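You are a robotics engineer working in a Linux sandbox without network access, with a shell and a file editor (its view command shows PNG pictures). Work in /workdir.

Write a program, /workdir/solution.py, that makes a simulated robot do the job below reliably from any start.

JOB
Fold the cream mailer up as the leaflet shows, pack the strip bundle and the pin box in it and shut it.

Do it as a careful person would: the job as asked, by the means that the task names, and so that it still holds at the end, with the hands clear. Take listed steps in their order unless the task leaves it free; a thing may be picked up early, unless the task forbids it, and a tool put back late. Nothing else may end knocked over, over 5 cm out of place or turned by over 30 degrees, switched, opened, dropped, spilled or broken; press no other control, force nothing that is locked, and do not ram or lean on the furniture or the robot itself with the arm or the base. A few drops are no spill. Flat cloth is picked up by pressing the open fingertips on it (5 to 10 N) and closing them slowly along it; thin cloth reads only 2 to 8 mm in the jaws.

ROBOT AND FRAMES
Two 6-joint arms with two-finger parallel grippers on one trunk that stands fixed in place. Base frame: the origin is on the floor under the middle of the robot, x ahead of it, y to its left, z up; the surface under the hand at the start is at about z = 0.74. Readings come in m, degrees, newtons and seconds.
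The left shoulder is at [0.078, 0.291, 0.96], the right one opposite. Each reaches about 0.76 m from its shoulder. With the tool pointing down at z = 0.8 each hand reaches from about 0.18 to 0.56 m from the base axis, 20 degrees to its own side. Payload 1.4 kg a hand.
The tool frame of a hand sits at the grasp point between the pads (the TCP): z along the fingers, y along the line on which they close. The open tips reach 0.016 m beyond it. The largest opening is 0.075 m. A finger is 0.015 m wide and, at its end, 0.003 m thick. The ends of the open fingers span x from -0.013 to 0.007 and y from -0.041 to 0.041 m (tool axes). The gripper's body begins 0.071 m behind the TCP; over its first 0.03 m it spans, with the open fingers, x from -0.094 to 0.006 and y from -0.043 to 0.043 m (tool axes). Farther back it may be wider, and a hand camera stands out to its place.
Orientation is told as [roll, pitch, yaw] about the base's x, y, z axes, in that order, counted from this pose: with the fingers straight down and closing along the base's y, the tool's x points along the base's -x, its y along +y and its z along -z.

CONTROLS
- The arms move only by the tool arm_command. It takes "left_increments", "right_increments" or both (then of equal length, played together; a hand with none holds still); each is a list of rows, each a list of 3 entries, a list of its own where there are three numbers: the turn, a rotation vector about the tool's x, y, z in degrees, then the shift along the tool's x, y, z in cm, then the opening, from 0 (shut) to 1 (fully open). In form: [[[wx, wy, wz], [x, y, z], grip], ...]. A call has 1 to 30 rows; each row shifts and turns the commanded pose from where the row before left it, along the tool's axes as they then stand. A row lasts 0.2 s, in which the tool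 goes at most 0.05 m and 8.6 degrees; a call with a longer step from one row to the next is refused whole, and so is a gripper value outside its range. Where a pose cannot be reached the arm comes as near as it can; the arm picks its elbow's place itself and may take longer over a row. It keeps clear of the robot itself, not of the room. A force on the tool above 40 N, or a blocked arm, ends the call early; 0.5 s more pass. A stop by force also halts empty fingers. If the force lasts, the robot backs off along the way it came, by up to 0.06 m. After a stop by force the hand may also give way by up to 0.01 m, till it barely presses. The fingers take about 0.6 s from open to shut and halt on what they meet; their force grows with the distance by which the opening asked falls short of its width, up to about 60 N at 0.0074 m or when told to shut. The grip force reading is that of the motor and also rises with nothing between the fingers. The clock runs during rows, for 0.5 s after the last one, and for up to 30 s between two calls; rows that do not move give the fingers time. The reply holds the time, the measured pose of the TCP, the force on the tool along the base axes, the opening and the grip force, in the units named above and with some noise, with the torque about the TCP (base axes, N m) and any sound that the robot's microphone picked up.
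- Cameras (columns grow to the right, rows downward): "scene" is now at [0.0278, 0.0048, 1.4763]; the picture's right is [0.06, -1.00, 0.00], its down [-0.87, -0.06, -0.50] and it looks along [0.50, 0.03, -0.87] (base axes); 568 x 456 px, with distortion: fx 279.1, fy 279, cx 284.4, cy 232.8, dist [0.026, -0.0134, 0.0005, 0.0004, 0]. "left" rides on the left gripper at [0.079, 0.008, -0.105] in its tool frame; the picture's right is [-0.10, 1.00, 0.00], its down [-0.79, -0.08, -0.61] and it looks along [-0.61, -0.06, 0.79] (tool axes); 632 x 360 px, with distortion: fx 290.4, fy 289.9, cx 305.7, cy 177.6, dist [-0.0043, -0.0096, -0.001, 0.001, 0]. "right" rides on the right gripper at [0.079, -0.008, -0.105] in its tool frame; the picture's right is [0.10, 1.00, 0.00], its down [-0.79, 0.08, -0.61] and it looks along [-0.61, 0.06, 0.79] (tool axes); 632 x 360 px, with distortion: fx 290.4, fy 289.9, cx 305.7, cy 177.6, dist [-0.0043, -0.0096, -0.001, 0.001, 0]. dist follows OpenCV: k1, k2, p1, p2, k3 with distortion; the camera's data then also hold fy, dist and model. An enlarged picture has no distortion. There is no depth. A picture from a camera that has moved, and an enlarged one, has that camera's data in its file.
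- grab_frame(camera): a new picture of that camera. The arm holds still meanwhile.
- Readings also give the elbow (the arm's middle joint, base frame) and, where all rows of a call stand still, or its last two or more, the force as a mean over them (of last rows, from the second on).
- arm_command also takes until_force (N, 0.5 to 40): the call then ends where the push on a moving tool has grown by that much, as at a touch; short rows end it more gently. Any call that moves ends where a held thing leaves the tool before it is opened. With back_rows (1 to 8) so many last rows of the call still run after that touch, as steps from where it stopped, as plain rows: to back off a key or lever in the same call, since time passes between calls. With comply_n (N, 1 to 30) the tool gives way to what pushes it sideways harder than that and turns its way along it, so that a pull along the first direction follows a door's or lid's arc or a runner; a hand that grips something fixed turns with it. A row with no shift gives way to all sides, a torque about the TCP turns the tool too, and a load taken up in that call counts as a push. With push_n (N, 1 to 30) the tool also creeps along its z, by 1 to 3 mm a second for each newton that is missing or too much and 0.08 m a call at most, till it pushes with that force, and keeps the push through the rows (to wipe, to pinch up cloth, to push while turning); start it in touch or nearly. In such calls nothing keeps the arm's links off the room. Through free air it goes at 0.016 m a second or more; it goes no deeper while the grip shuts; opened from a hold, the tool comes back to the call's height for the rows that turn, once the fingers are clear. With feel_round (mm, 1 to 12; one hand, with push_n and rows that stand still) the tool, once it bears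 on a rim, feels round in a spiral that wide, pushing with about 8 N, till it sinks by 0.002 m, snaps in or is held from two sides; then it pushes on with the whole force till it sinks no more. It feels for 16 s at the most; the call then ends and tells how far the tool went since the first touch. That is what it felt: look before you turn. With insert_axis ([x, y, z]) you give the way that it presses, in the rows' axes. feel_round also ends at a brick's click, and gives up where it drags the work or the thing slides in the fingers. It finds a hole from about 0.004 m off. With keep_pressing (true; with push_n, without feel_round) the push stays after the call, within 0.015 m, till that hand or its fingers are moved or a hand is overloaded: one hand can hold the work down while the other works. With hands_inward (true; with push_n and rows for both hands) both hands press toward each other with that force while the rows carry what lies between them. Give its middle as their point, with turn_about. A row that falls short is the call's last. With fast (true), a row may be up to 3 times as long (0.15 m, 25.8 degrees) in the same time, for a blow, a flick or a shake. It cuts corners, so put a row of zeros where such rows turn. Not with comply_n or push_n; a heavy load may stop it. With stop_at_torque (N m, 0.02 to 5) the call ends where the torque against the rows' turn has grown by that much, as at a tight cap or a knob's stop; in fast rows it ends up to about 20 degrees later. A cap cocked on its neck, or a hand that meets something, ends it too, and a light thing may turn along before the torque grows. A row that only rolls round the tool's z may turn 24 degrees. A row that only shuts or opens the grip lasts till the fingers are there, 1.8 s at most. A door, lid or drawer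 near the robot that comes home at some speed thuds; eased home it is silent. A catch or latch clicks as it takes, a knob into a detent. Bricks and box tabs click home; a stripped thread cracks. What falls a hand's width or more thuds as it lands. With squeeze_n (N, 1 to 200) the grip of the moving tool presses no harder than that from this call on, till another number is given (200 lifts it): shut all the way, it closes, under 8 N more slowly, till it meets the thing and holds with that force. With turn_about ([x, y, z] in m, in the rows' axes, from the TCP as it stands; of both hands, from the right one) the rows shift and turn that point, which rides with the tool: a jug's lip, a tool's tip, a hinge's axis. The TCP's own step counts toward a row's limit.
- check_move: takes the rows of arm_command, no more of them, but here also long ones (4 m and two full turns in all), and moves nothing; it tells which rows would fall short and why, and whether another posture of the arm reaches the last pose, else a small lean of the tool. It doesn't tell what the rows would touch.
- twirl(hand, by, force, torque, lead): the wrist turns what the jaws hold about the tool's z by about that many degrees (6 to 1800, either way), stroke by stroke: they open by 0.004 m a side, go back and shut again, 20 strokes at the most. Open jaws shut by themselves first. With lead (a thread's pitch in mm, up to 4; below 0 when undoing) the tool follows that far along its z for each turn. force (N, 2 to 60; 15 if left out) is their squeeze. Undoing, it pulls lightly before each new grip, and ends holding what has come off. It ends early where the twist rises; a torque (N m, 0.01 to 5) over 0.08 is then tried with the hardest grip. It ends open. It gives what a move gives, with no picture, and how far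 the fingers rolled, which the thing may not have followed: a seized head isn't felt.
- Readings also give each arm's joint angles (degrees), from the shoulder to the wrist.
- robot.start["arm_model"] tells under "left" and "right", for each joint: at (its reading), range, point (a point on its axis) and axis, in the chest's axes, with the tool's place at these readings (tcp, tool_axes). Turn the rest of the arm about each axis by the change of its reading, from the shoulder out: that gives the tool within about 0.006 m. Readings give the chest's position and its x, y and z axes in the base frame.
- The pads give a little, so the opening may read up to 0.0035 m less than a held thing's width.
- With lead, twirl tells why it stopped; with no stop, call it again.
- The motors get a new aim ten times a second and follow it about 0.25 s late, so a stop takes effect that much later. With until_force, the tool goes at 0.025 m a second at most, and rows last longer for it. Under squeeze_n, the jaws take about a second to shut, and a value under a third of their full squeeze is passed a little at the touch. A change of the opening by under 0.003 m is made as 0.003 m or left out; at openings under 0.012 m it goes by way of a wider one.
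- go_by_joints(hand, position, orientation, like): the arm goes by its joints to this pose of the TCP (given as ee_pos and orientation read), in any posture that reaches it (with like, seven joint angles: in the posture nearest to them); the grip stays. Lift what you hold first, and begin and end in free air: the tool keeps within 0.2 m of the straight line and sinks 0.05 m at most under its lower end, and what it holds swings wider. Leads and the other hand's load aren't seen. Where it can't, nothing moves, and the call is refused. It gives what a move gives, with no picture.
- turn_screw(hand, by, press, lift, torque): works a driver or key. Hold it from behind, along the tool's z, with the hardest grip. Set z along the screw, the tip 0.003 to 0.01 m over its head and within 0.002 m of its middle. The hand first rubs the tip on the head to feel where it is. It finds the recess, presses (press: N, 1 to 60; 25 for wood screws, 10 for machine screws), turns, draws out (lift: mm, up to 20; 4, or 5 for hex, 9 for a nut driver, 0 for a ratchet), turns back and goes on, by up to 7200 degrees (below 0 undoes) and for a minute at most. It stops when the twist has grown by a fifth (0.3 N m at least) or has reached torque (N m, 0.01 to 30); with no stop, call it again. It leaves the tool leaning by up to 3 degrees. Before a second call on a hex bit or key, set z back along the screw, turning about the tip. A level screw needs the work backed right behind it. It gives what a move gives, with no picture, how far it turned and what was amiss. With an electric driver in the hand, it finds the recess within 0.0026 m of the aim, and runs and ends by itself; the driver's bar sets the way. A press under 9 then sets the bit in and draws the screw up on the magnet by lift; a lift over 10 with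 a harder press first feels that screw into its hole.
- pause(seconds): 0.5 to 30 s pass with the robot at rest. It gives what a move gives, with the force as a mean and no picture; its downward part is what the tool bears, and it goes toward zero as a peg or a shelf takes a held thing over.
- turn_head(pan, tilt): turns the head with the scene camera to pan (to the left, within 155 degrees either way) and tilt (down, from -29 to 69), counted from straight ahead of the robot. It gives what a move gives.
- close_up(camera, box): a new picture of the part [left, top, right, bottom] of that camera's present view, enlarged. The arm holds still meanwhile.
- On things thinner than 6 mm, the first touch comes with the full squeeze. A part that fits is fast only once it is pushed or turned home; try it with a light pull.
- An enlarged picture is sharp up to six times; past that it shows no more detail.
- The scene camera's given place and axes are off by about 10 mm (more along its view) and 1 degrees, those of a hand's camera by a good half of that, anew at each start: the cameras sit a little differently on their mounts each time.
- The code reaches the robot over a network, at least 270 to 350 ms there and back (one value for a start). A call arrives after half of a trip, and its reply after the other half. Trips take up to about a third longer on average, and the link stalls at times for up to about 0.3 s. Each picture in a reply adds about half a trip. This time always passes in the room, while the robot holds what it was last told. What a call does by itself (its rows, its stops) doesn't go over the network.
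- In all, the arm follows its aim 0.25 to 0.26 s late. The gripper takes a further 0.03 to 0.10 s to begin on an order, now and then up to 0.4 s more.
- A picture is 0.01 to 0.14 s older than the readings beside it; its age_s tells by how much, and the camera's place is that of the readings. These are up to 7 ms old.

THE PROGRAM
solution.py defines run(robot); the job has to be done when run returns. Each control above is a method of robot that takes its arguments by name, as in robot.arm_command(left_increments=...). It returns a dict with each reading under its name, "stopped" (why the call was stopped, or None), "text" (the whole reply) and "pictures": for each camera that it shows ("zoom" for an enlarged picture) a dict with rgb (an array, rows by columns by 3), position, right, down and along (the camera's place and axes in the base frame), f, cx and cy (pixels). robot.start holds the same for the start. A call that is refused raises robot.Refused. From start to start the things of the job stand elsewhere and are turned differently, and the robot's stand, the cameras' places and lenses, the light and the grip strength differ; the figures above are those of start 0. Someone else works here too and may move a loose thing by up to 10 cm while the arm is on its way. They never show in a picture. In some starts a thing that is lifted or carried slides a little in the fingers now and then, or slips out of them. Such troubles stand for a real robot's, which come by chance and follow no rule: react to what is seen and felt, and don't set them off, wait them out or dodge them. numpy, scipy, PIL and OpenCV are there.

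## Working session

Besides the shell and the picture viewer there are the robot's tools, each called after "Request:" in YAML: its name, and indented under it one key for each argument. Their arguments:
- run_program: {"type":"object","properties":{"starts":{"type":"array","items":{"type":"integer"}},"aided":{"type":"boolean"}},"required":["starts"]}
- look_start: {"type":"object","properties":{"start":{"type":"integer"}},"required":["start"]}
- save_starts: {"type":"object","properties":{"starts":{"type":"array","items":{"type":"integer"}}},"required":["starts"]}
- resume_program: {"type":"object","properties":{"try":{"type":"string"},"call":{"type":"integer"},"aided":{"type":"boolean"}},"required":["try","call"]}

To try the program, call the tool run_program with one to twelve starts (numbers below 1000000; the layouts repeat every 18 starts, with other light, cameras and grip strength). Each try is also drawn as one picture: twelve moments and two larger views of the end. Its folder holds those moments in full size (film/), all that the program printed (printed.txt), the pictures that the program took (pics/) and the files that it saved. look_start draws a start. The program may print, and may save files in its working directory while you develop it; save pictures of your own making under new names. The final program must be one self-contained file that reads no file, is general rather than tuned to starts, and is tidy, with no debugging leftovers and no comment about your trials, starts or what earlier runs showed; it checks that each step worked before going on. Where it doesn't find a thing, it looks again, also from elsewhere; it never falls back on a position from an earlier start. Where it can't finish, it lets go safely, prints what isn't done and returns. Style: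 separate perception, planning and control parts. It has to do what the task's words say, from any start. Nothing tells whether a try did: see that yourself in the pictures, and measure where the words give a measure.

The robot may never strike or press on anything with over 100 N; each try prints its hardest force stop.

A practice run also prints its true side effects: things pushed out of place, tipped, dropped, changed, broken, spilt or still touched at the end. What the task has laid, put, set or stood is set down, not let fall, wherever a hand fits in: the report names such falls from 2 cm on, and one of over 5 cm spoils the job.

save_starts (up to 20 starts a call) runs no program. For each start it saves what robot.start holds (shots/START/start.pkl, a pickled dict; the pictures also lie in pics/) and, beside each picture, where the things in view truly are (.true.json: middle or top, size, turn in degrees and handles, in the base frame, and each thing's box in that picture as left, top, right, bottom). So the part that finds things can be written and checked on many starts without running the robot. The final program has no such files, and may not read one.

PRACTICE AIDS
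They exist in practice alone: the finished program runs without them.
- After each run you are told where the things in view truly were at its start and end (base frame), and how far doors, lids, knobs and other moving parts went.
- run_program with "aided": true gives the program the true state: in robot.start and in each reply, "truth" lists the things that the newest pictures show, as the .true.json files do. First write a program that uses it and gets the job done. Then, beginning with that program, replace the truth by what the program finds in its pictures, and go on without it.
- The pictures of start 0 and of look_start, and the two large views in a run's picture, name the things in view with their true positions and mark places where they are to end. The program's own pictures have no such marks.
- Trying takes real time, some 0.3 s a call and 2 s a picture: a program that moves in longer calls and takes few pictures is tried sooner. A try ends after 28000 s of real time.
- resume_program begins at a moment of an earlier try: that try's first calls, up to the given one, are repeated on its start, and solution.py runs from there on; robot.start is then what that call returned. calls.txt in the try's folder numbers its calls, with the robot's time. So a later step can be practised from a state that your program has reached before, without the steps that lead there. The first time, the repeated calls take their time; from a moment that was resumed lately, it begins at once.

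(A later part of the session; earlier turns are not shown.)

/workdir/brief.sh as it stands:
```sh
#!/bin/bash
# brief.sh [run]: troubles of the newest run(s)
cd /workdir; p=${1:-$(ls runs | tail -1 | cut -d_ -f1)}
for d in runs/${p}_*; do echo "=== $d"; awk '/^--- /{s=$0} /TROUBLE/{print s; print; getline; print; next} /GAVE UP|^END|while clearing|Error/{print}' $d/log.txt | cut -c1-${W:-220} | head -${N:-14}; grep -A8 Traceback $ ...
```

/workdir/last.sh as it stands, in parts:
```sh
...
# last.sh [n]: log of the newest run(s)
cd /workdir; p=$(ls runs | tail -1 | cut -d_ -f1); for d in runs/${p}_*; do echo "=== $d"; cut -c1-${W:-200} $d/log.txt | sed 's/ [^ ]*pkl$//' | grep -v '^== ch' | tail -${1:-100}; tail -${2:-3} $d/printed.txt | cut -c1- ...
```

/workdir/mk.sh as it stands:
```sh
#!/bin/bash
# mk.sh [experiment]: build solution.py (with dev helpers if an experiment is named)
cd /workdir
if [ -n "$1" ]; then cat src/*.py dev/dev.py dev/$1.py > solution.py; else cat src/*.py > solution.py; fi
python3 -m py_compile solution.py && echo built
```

Request:
run_program:
  starts: [122,127,113,106]
  aided: true

```text
start 122: the program ran to its end; ended at 749 s after 286 calls; force stops 0; side effects: none; picture: runs/098_start122/film.png
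truly, at the start (base frame, m): cream mailer middle [0.474, 0.283, 0.741], turned 10.0 degrees; strip bundle middle [0.447, -0.03, 0.756], turned 90.0 degrees; cream mailer inside top [0.473, 0.287, 0.743], turned 10.0 degrees; pin box middle [0.537, -0.03, 0.756], turned 83.0 degrees; cream mailer left outer wall middle [0.353, 0.263, 0.741], turned to -0.0 degrees (shut 90.0, open 0.0); cream mailer left wall top middle [0.32, 0.257, 0.741], turned to 0.0 degrees (shut 90.0, open 0.0); cream mailer left back ear middle [0.346, 0.347, 0.741], turned to 0.0 degrees (shut 90.0, open 0.0); cream mailer left inner wall middle [0.288, 0.251, 0.741], turned to 0.0 degrees (shut 90.0, open 0.0); cream mailer left front ear middle [0.375, 0.181, 0.741], turned to -0.0 degrees (shut 90.0, open 0.0); cream mailer back wall middle [0.459, 0.368, 0.741], turned to -0.0 degrees (shut 90.0, open 0.0); cream mailer left lid wing middle [0.342, 0.435, 0.741], turned to 0.0 degrees (shut 90.0, open 0.0); cream mailer front wall middle [0.488, 0.199, 0.741], turned to 0.0 degrees (shut 90.0, open 0.0); cream mailer lid middle [0.445, 0.451, 0.741], turned to -0.0 degrees (shut 90.0, open 0.0); cream mailer right back ear middle [0.572, 0.386, 0.741], turned to 0.0 degrees (shut 90.0, open 0.0); cream mailer right outer wall middle [0.595, 0.304, 0.741], turned to -0.0 degrees (shut 90.0, open 0.0); cream mailer tuck flap middle [0.431, 0.531, 0.741], turned to -0.0 degrees (shut 90.0, open 0.0)
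truly, at the end (base frame, m): cream mailer middle [0.395, 0.194, 0.741], turned -94.0 degrees; pin box middle [0.38, 0.203, 0.751], turned 85.0 degrees; cream mailer left wall top middle [0.401, 0.284, 0.801], turned to 79.6 degrees (shut 90.0, open 0.0); cream mailer left outer wall middle [0.401, 0.287, 0.771], turned to 89.6 degrees (shut 90.0, open 0.0); cream mailer left inner wall middle [0.401, 0.28, 0.773], turned to 99.6 degrees (shut 90.0, open 0.0); cream mailer left lid wing middle [0.401, 0.275, 0.777], turned to 91.1 degrees (shut 90.0, open 0.0); cream mailer front wall middle [0.338, 0.197, 0.771], turned to 89.1 degrees (shut 90.0, open 0.0); cream mailer tuck flap middle [0.341, 0.197, 0.77], turned to 88.5 degrees (shut 90.0, open 0.0); cream mailer lid middle [0.395, 0.194, 0.798], turned to 91.1 degrees (shut 90.0, open 0.0)
truly, parts that move: cream mailer left outer wall turns from 90 (shut) to 0 (open) degrees: -0 at the start, -0 to 90.4 on the way, 89.6 at the end; cream mailer left wall top turns from 90 (shut) to 0 (open) degrees: 0 at the start, 0 to 98.4 on the way, 79.6 at the end; cream mailer left back ear turns from 90 (shut) to 0 (open) degrees: 0 at the start, -29.3 to 158.6 on the way, 89.5 at the end; cream mailer left inner wall turns from 90 (shut) to 0 (open) degrees: 0 at the start, 0 to 109.4 on the way, 99.6 at the end; cream mailer left front ear turns from 90 (shut) to 0 (open) degrees: -0 at the start, -0.1 to 168.3 on the way, 89.5 at the end; cream mailer back wall turns from 90 (shut) to 0 (open) degrees: -0 at the start, -0.1 to 148.7 on the way, 91.3 at the end; cream mailer left lid wing turns from 90 (shut) to 0 (open) degrees: 0 at the start, -0.2 to 155.4 on the way, 91.1 at the end; cream mailer front wall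 turns from 90 (shut) to 0 (open) degrees: 0 at the start, 0 to 97.6 on the way, 89.1 at the end

start 127: the program ran to its end; ended at 835 s after 316 calls; force stops 0; side effects: none; picture: runs/098_start127/film.png
truly, at the start (base frame, m): cream mailer middle [0.453, 0.214, 0.741], turned -110.0 degrees; strip bundle middle [0.465, -0.153, 0.756], turned -76.0 degrees; cream mailer inside top [0.457, 0.212, 0.743], turned -110.0 degrees; pin box middle [0.377, -0.175, 0.756], turned -83.0 degrees; cream mailer right front ear middle [0.334, 0.135, 0.741], turned to -0.0 degrees (shut 90.0, open 0.0); cream mailer front wall middle [0.373, 0.244, 0.741], turned to 0.0 degrees (shut 90.0, open 0.0); cream mailer right outer wall middle [0.41, 0.098, 0.741], turned to -0.0 degrees (shut 90.0, open 0.0); cream mailer right wall top middle [0.399, 0.068, 0.741], turned to 0.0 degrees (shut 90.0, open 0.0); cream mailer right inner wall middle [0.387, 0.037, 0.741], turned to 0.0 degrees (shut 90.0, open 0.0); cream mailer left front ear middle [0.414, 0.351, 0.741], turned to -0.0 degrees (shut 90.0, open 0.0); cream mailer right back ear middle [0.492, 0.076, 0.741], turned to 0.0 degrees (shut 90.0, open 0.0); cream mailer back wall middle [0.534, 0.184, 0.741], turned to -0.0 degrees (shut 90.0, open 0.0); cream mailer left outer wall middle [0.496, 0.329, 0.741], turned to -0.0 degrees (shut 90.0, open 0.0); cream mailer left wall top middle [0.507, 0.36, 0.741], turned to 0.0 degrees (shut 90.0, open 0.0); cream mailer left back ear middle [0.572, 0.292, 0.741], turned to 0.0 degrees (shut 90.0, open 0.0); cream mailer left inner wall middle [0.519, 0.39, 0.741], turned to 0.0 degrees (shut 90.0, open 0.0)
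truly, at the end (base frame, m): cream mailer middle [0.392, 0.192, 0.741], turned -91.0 degrees; pin box middle [0.376, 0.193, 0.751], turned -92.0 degrees; cream mailer left wall top middle [0.393, 0.282, 0.801], turned to 79.7 degrees (shut 90.0, open 0.0); cream mailer left outer wall middle [0.393, 0.285, 0.771], turned to 89.6 degrees (shut 90.0, open 0.0); cream mailer left inner wall middle [0.393, 0.278, 0.773], turned to 99.5 degrees (shut 90.0, open 0.0); cream mailer left lid wing middle [0.393, 0.274, 0.777], turned to 89.5 degrees (shut 90.0, open 0.0); cream mailer front wall middle [0.335, 0.193, 0.771], turned to 89.1 degrees (shut 90.0, open 0.0); cream mailer tuck flap middle [0.338, 0.193, 0.77], turned to 88.5 degrees (shut 90.0, open 0.0); cream mailer lid middle [0.392, 0.192, 0.798], turned to 91.1 degrees (shut 90.0, open 0.0)
truly, parts that move: cream mailer right front ear turns from 90 (shut) to 0 (open) degrees: -0 at the start, -0 to 162.8 on the way, 89.5 at the end; cream mailer front wall turns from 90 (shut) to 0 (open) degrees: 0 at the start, 0 to 101.8 on the way, 89.1 at the end; cream mailer right outer wall turns from 90 (shut) to 0 (open) degrees: -0 at the start, -0 to 90.4 on the way, 89.6 at the end; cream mailer right wall top turns from 90 (shut) to 0 (open) degrees: 0 at the start, 0 to 98.3 on the way, 79.7 at the end; cream mailer right inner wall turns from 90 (shut) to 0 (open) degrees: 0 at the start, 0 to 110.2 on the way, 99.5 at the end; cream mailer left front ear turns from 90 (shut) to 0 (open) degrees: -0 at the start, -0 to 164.4 on the way, 89.6 at the end; cream mailer right back ear turns from 90 (shut) to 0 (open) degrees: 0 at the start, -13.8 to 161.2 on the way, 89.5 at the end; cream mailer back wall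 turns from 90 (shut) to 0 (open) degrees: -0 at the start, -0 to 148.9 on the way, 91.3 at the end

start 113: the program ran to its end; ended at 768 s after 285 calls; force stops 0; side effects: none; picture: runs/098_start113/film.png
truly, at the start (base frame, m): cream mailer middle [0.453, 0.243, 0.741], turned -5.0 degrees; strip bundle middle [0.362, -0.114, 0.756], turned 153.0 degrees; cream mailer inside top [0.454, 0.247, 0.743], turned -5.0 degrees; pin box middle [0.403, -0.034, 0.756], turned 146.0 degrees; cream mailer left outer wall middle [0.331, 0.253, 0.741], turned to -0.0 degrees (shut 90.0, open 0.0); cream mailer left wall top middle [0.298, 0.256, 0.741], turned to 0.0 degrees (shut 90.0, open 0.0); cream mailer left back ear middle [0.346, 0.337, 0.741], turned to 0.0 degrees (shut 90.0, open 0.0); cream mailer left inner wall middle [0.266, 0.259, 0.741], turned to 0.0 degrees (shut 90.0, open 0.0); cream mailer left front ear middle [0.332, 0.168, 0.741], turned to -0.0 degrees (shut 90.0, open 0.0); cream mailer left lid wing middle [0.364, 0.423, 0.741], turned to 0.0 degrees (shut 90.0, open 0.0); cream mailer back wall middle [0.46, 0.329, 0.741], turned to -0.0 degrees (shut 90.0, open 0.0); cream mailer front wall middle [0.446, 0.158, 0.741], turned to 0.0 degrees (shut 90.0, open 0.0); cream mailer lid middle [0.467, 0.413, 0.741], turned to -0.0 degrees (shut 90.0, open 0.0); cream mailer right back ear middle [0.575, 0.319, 0.741], turned to 0.0 degrees (shut 90.0, open 0.0); cream mailer tuck flap middle [0.474, 0.494, 0.741], turned to -0.0 degrees (shut 90.0, open 0.0); cream mailer right outer wall middle [0.576, 0.234, 0.741], turned to -0.0 degrees (shut 90.0, open 0.0)
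truly, at the end (base frame, m): cream mailer middle [0.393, 0.187, 0.741], turned -95.0 degrees; pin box middle [0.377, 0.191, 0.751], turned -95.0 degrees; cream mailer left wall top middle [0.4, 0.277, 0.801], turned to 80.0 degrees (shut 90.0, open 0.0); cream mailer left outer wall middle [0.401, 0.28, 0.771], turned to 89.6 degrees (shut 90.0, open 0.0); cream mailer left inner wall middle [0.4, 0.273, 0.773], turned to 99.2 degrees (shut 90.0, open 0.0); cream mailer left lid wing middle [0.4, 0.269, 0.777], turned to 89.7 degrees (shut 90.0, open 0.0); cream mailer front wall middle [0.336, 0.192, 0.771], turned to 89.1 degrees (shut 90.0, open 0.0); cream mailer tuck flap middle [0.339, 0.191, 0.77], turned to 88.5 degrees (shut 90.0, open 0.0); cream mailer lid middle [0.393, 0.187, 0.798], turned to 91.1 degrees (shut 90.0, open 0.0)
truly, parts that move: cream mailer left outer wall turns from 90 (shut) to 0 (open) degrees: -0 at the start, -0 to 90.4 on the way, 89.6 at the end; cream mailer left wall top turns from 90 (shut) to 0 (open) degrees: 0 at the start, 0 to 98.2 on the way, 80 at the end; cream mailer left back ear turns from 90 (shut) to 0 (open) degrees: 0 at the start, -29.9 to 155.6 on the way, 89.5 at the end; cream mailer left inner wall turns from 90 (shut) to 0 (open) degrees: 0 at the start, -0.1 to 107.2 on the way, 99.2 at the end; cream mailer left front ear turns from 90 (shut) to 0 (open) degrees: -0 at the start, -0.2 to 167.1 on the way, 89.5 at the end; cream mailer left lid wing turns from 90 (shut) to 0 (open) degrees: 0 at the start, -0.3 to 153.2 on the way, 89.7 at the end; cream mailer back wall turns from 90 (shut) to 0 (open) degrees: -0 at the start, -0.1 to 148.8 on the way, 91.3 at the end; cream mailer front wall turns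 from 90 (shut) to 0 (open) degrees: 0 at the start, 0 to 99.1 on the way, 89.1 at the end

start 106: the program ran to its end; ended at 865 s after 351 calls; force stops 0; side effects: none; picture: runs/098_start106/film.png
truly, at the start (base frame, m): cream mailer middle [0.365, 0.235, 0.741], turned -33.0 degrees; strip bundle middle [0.405, -0.117, 0.756], turned -153.0 degrees; cream mailer inside top [0.367, 0.239, 0.743], turned -33.0 degrees; pin box middle [0.364, -0.036, 0.756], turned -160.0 degrees; cream mailer back wall middle [0.412, 0.307, 0.741], turned to -0.0 degrees (shut 90.0, open 0.0); cream mailer front wall middle [0.318, 0.164, 0.741], turned to 0.0 degrees (shut 90.0, open 0.0); cream mailer left outer wall middle [0.262, 0.303, 0.741], turned to -0.0 degrees (shut 90.0, open 0.0); cream mailer left back ear middle [0.316, 0.369, 0.741], turned to 0.0 degrees (shut 90.0, open 0.0); cream mailer left front ear middle [0.222, 0.228, 0.741], turned to -0.0 degrees (shut 90.0, open 0.0); cream mailer left wall top middle [0.235, 0.321, 0.741], turned to 0.0 degrees (shut 90.0, open 0.0); cream mailer right outer wall middle [0.468, 0.168, 0.741], turned to -0.0 degrees (shut 90.0, open 0.0); cream mailer right back ear middle [0.507, 0.243, 0.741], turned to 0.0 degrees (shut 90.0, open 0.0); cream mailer lid middle [0.459, 0.378, 0.741], turned to -0.0 degrees (shut 90.0, open 0.0); cream mailer right front ear middle [0.414, 0.102, 0.741], turned to -0.0 degrees (shut 90.0, open 0.0); cream mailer left inner wall middle [0.208, 0.339, 0.741], turned to 0.0 degrees (shut 90.0, open 0.0); cream mailer right wall top middle [0.495, 0.15, 0.741], turned to 0.0 degrees (shut 90.0, open 0.0)
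truly, at the end (base frame, m): cream mailer middle [0.396, 0.199, 0.741], turned -94.0 degrees; pin box middle [0.381, 0.212, 0.751], turned -96.0 degrees; cream mailer left wall top middle [0.403, 0.289, 0.801], turned to 79.7 degrees (shut 90.0, open 0.0); cream mailer left outer wall middle [0.403, 0.292, 0.771], turned to 89.6 degrees (shut 90.0, open 0.0); cream mailer left inner wall middle [0.402, 0.285, 0.773], turned to 99.5 degrees (shut 90.0, open 0.0); cream mailer left lid wing middle [0.402, 0.28, 0.777], turned to 91.5 degrees (shut 90.0, open 0.0); cream mailer front wall middle [0.339, 0.203, 0.771], turned to 89.1 degrees (shut 90.0, open 0.0); cream mailer tuck flap middle [0.342, 0.203, 0.77], turned to 88.5 degrees (shut 90.0, open 0.0); cream mailer lid middle [0.396, 0.199, 0.798], turned to 91.1 degrees (shut 90.0, open 0.0)
truly, parts that move: cream mailer back wall turns from 90 (shut) to 0 (open) degrees: -0 at the start, -0.1 to 148.6 on the way, 91.3 at the end; cream mailer front wall turns from 90 (shut) to 0 (open) degrees: 0 at the start, 0 to 90.2 on the way, 89.1 at the end; cream mailer left outer wall turns from 90 (shut) to 0 (open) degrees: -0 at the start, -0.1 to 90.4 on the way, 89.6 at the end; cream mailer left back ear turns from 90 (shut) to 0 (open) degrees: 0 at the start, -29.1 to 162.3 on the way, 89.5 at the end; cream mailer left front ear turns from 90 (shut) to 0 (open) degrees: -0 at the start, -0.1 to 168.1 on the way, 89.5 at the end; cream mailer left wall top turns from 90 (shut) to 0 (open) degrees: 0 at the start, 0 to 98.3 on the way, 79.7 at the end; cream mailer right outer wall turns from 90 (shut) to 0 (open) degrees: -0 at the start, -0 to 90.4 on the way, 89.6 at the end; cream mailer right back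 ear turns from 90 (shut) to 0 (open) degrees: 0 at the start, -13.1 to 152.2 on the way, 89.5 at the end
```

```bash
cd /workdir; ./brief.sh 098; for s in 127 113 106; do echo "== $s"; awk '/^--- .*pack the strip/{on=1} /^--- .*tuck flap/{on=0} on&&/R tip|TROUBLE|^---|#|find/' runs/098_start$s/log.txt | sed 's/  */ /g' | cut -c1-210; done | head -120
```

```text
=== runs/098_start106
END front=89 lid=91 tuck=88 ear_f-=90 ear_b-=90 outer-=90 top-=80 inner-=100 wing-=92 | [0.396, 0.199, 0.741] -94.0 t0 864.7
=== runs/098_start113
END front=89 lid=91 tuck=88 ear_f-=90 ear_b-=90 outer-=90 top-=80 inner-=99 wing-=90 | [0.393, 0.187, 0.741] -95.0 t0 768.1
=== runs/098_start122
END front=89 lid=91 tuck=88 ear_f-=90 ear_b-=90 outer-=90 top-=80 inner-=100 wing-=91 | [0.395, 0.194, 0.741] -94.0 t0 748.4
=== runs/098_start127
END front=89 lid=91 tuck=88 ear_f-=90 ear_b-=90 outer-=90 top-=80 inner-=100 wing-=90 | [0.392, 0.192, 0.741] -91.0 t0 835.1
== 127
--- 10 pack the strip bundle t=572
225 find strip bundle 1 (array([ 0.46, -0.14, 104. ]), (3, 2, 0, 0))
231 find strip bundle 1 (array([ 0.46, -0.14, 103. ]), (0, -3, 0, -1))
232 R tip [ 463. -155. 756.] w 0.0459 g 0.0 F [-1.7 0.4 2. ] str [0.465, -0.153, 0.756] y-76.0 t0 pin [0.377, -0.175, 0.756] y-83.0 t0
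233 R tip [ 463. -155. 754.] w 0.0376 g 14.8 F [-2. -0.9 1.9] str [0.464, -0.153, 0.756] y-77.0 t0 pin [0.377, -0.175, 0.756] y-83.0 t0
234 R tip [ 463. -155. 795.] w 0.0376 g 14.8 F [ 2.4 0.8 -2.9] str [0.464, -0.154, 0.796] y-77.0 t1 pin [0.377, -0.175, 0.756] y-83.0 t0
237 R tip [418. 128. 758.] w 0.0372 g 14.7 F [-4. -4.9 5.2] str [0.421, 0.128, 0.759] y-97.0 t21 pin [0.377, -0.175, 0.756] y-83.0 t0
238 R tip [419. 128. 834.] w 0.0432 g 0.1 F [-0.2 -1.9 -2.4] str [0.426, 0.128, 0.751] y-96.0 t0 pin [0.377, -0.175, 0.756] y-83.0 t0
241 find strip bundle 1 (array([ 0.42, 0.15, -96.39]), (3, 2, -2, 0))
--- 11 pack the pin box t=620
243 find pin box 1 (array([ 0.37, -0.16, 96. ]), (4, 2, 0, -1))
245 find pin box 1 (array([ 0.37, -0.16, 97. ]), (0, -2, 0, 0))
246 R tip [ 375. -175. 755.] w 0.053 g 0.0 F [-0.1 0.3 0.8] str [0.426, 0.128, 0.751] y-96.0 t0 pin [0.377, -0.175, 0.756] y-83.0 t0
247 R tip [ 375. -174. 755.] w 0.0445 g 15.0 F [1.2 0.4 1.9] str [0.426, 0.128, 0.751] y-96.0 t0 pin [0.376, -0.175, 0.756] y-83.0 t0
248 R tip [ 376. -175. 798.] w 0.0445 g 15.3 F [ 1.1 -0.3 -5.2] str [0.426, 0.128, 0.751] y-96.0 t0 pin [0.377, -0.175, 0.798] y-83.0 t0
251 R tip [377. 133. 751.] w 0.0445 g 15.1 F [-5.7 -3. 3.2] str [0.427, 0.128, 0.752] y-96.0 t2 pin [0.38, 0.132, 0.755] y-97.0 t5
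252 R tip [378. 132. 828.] w 0.0498 g 0.1 F [-0.4 0.1 -3.2] str [0.431, 0.129, 0.751] y-98.0 t0 pin [0.38, 0.133, 0.751] y-99.0 t0
256 find pin box 1 (array([ 0.38, 0.15, -97.98]), (1, 0, -2, 1))
== 113
--- 10 pack the strip bundle t=520
198 find strip bundle 1 (array([ 0.37, -0.12, 154. ]), (0, 2, 0, 1))
204 find strip bundle 1 (array([ 0.36, -0.12, 154. ]), (-8, -2, 0, 1))
205 R tip [ 353. -119. 754.] w 0.0458 g 0.0 F [ 0.3 -0.5 1.4] str [0.362, -0.114, 0.756] y153.0 t0 pin [0.403, -0.034, 0.756] y146.0 t0
206 R tip [ 354. -119. 754.] w 0.0374 g 15.2 F [ 0.3 -0.8 2. ] str [0.361, -0.117, 0.756] y153.0 t0 pin [0.403, -0.034, 0.756] y146.0 t0
207 R tip [ 356. -117. 798.] w 0.0374 g 15.3 F [ 0. -1.9 -2.4] str [0.362, -0.116, 0.8] y153.0 t0 pin [0.403, -0.034, 0.756] y146.0 t0
210 R tip [419. 180. 757.] w 0.0374 g 15.1 F [-4.7 -6. 3.4] str [0.42, 0.181, 0.758] y-96.0 t22 pin [0.403, -0.034, 0.756] y146.0 t0
211 R tip [421. 180. 830.] w 0.0437 g 0.1 F [-1.2 0.1 -3.6] str [0.425, 0.181, 0.751] y-96.0 t0 pin [0.403, -0.034, 0.756] y146.0 t0
215 find strip bundle 1 (array([ 0.43, 0.18, -97.46]), (2, 2, -3, -2))
--- 11 pack the pin box t=568
217 find pin box 1 (array([ 0.41, -0.04, 147. ]), (-1, 3, 0, 1))
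219 find pin box 1 (array([ 0.36, -0.08, -38. ]), (-8, -3, 0, 3))
221 find pin box 1 (array([ 0.36, -0.08, 140. ]), (-8, -1, 0, 1))
222 R tip [353. -73. 755.] w 0.0525 g 0.1 F [0.5 0. 1.6] str [0.425, 0.181, 0.751] y-96.0 t0 pin [0.36, -0.071, 0.756] y139.0 t0
223 R tip [353. -73. 755.] w 0.0444 g 15.0 F [-0.1 -1.2 2.3] str [0.425, 0.181, 0.751] y-96.0 t0 pin [0.359, -0.071, 0.757] y139.0 t0
224 R tip [353. -73. 796.] w 0.0444 g 15.1 F [ 0.6 0.2 -2.2] str [0.425, 0.181, 0.751] y-96.0 t0 pin [0.359, -0.071, 0.797] y139.0 t0
227 R tip [377. 187. 753.] w 0.0444 g 14.5 F [-5.1 -5.5 2.5] str [0.427, 0.182, 0.752] y-96.0 t1 pin [0.379, 0.186, 0.754] y-96.0 t5
228 R tip [379. 184. 826.] w 0.0508 g 0.0 F [-3. -3. -2.8] str [0.43, 0.182, 0.751] y-96.0 t0 pin [0.379, 0.185, 0.751] y-96.0 t0
232 find pin box 1 (array([ 0.38, 0.18, -97.08]), (-1, 1, -3, -2))
== 106
--- 10 pack the strip bundle t=622
263 find strip bundle 1 (array([ 0.4 , -0.13, 25. ]), (2, 3, 0, -1))
269 find strip bundle 1 (array([ 0.39, -0.14, 27. ]), (-6, -7, 0, 1))
271 find strip bundle 1 (array([ 0.39, -0.14, 27. ]), (-5, -6, 0, 1))
272 R tip [ 400. -121. 753.] w 0.0456 g 0.1 F [-0.1 0.1 1.8] str [0.405, -0.117, 0.756] y-153.0 t0 pin [0.364, -0.036, 0.756] y-160.0 t0
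273 R tip [ 400. -120. 753.] w 0.0374 g 15.8 F [0.4 0.5 2.4] str [0.404, -0.116, 0.757] y-153.0 t0 pin [0.364, -0.036, 0.756] y-160.0 t0
274 R tip [ 400. -120. 795.] w 0.0374 g 16.3 F [ 2.2 1. -4.2] str [0.404, -0.116, 0.798] y-153.0 t0 pin [0.364, -0.036, 0.756] y-160.0 t0
277 R tip [410. 160. 755.] w 0.0374 g 16.4 F [-2.9 -2.2 4.3] str [0.414, 0.166, 0.758] y-98.0 t21 pin [0.364, -0.036, 0.756] y-160.0 t0
278 R tip [414. 159. 833.] w 0.0432 g 0.2 F [ 3.1 3.3 -3.6] str [0.418, 0.165, 0.751] y-98.0 t0 pin [0.364, -0.036, 0.756] y-160.0 t0
281 find strip bundle 1 (array([ 0.42, 0.15, -97.03]), (3, 2, -3, 2))
--- 11 pack the pin box t=669
283 find pin box 1 (array([ 0.36, -0.05, 19. ]), (2, 1, 0, 0))
285 find pin box 1 (array([ 0.35, -0.05, 20. ]), (-4, -4, 0, 1))
286 R tip [359. -37. 754.] w 0.053 g 0.0 F [-0.9 0.2 2.9] str [0.418, 0.165, 0.751] y-98.0 t0 pin [0.364, -0.036, 0.756] y-160.0 t0
287 R tip [359. -37. 754.] w 0.0445 g 16.1 F [-1.3 -0.7 3. ] str [0.418, 0.165, 0.751] y-98.0 t0 pin [0.364, -0.035, 0.756] y-160.0 t0
288 R tip [358. -39. 795.] w 0.0445 g 16.4 F [ 0.5 0.4 -3.6] str [0.418, 0.165, 0.751] y-98.0 t0 pin [0.362, -0.037, 0.797] y-160.0 t1
291 R tip [370. 169. 752.] w 0.0445 g 16.3 F [-2.7 -1.9 2.3] str [0.418, 0.165, 0.752] y-98.0 t0 pin [0.372, 0.174, 0.754] y-98.0 t5
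292 R tip [370. 164. 826.] w 0.0503 g 0.1 F [-4.8 -4. -2.5] str [0.422, 0.165, 0.751] y-98.0 t0 pin [0.373, 0.174, 0.751] y-99.0 t0
296 find pin box 1 (array([ 0.37, 0.16, -98.6 ]), (1, 2, -3, 2))
```

```bash
cd /workdir; ./mk.sh; cp solution.py solution_v16_clean.py; diff solution_v15_clean.py solution.py; grep -n -E "open\(|pickle|truth|import " solution.py
```

```text
built
1194c1194,1196
<     """Tool poses, as unlike each other as may be, from which a hand's camera looks at a thing, or at points scattered round it."""
---
>     """Tool poses, as unlike each other as may be, from which a hand's camera looks at a thing, or at points scattered round it.
> 
>     Where the thing lies too far off to leave a choice of poses, the camera aims short of it."""
1199,1201c1201,1206
<     T = tool_at(R, thing + draws[:, 4:] @ np.eye(3)[:2] - sight * draws[:, 3:4], arm.mount[:3, 3])
<     q, spare = arm.solve(T)
<     good = np.flatnonzero((spare > 8) & (sight[:, 2] < -0.55) & (room.gaps(arm, q, OPEN) > 0.035))
---
>     for short in np.linspace(0, 0.12, 7):
>         T = tool_at(R, thing - short * out + draws[:, 4:] @ np.eye(3)[:2] - sight * draws[:, 3:4], arm.mount[:3, 3])
>         q, spare = arm.solve(T)
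>         good = np.flatnonzero((spare > 8) & (sight[:, 2] < -0.55) & (room.gaps(arm, q, OPEN) > 0.035))
>         if len(good) >= 2 * count:
>             break
9:import functools
10:import itertools
11:import math
12:import re
13:from collections import namedtuple
15:import cv2
16:import numpy as np
17:from scipy import ndimage
18:from scipy.optimize import least_squares
19:from scipy.sparse import csr_matrix
20:from scipy.sparse.csgraph import shortest_path
21:from scipy.spatial import cKDTree
22:from scipy.spatial.distance import cdist
23:from scipy.spatial.transform import Rotation
```

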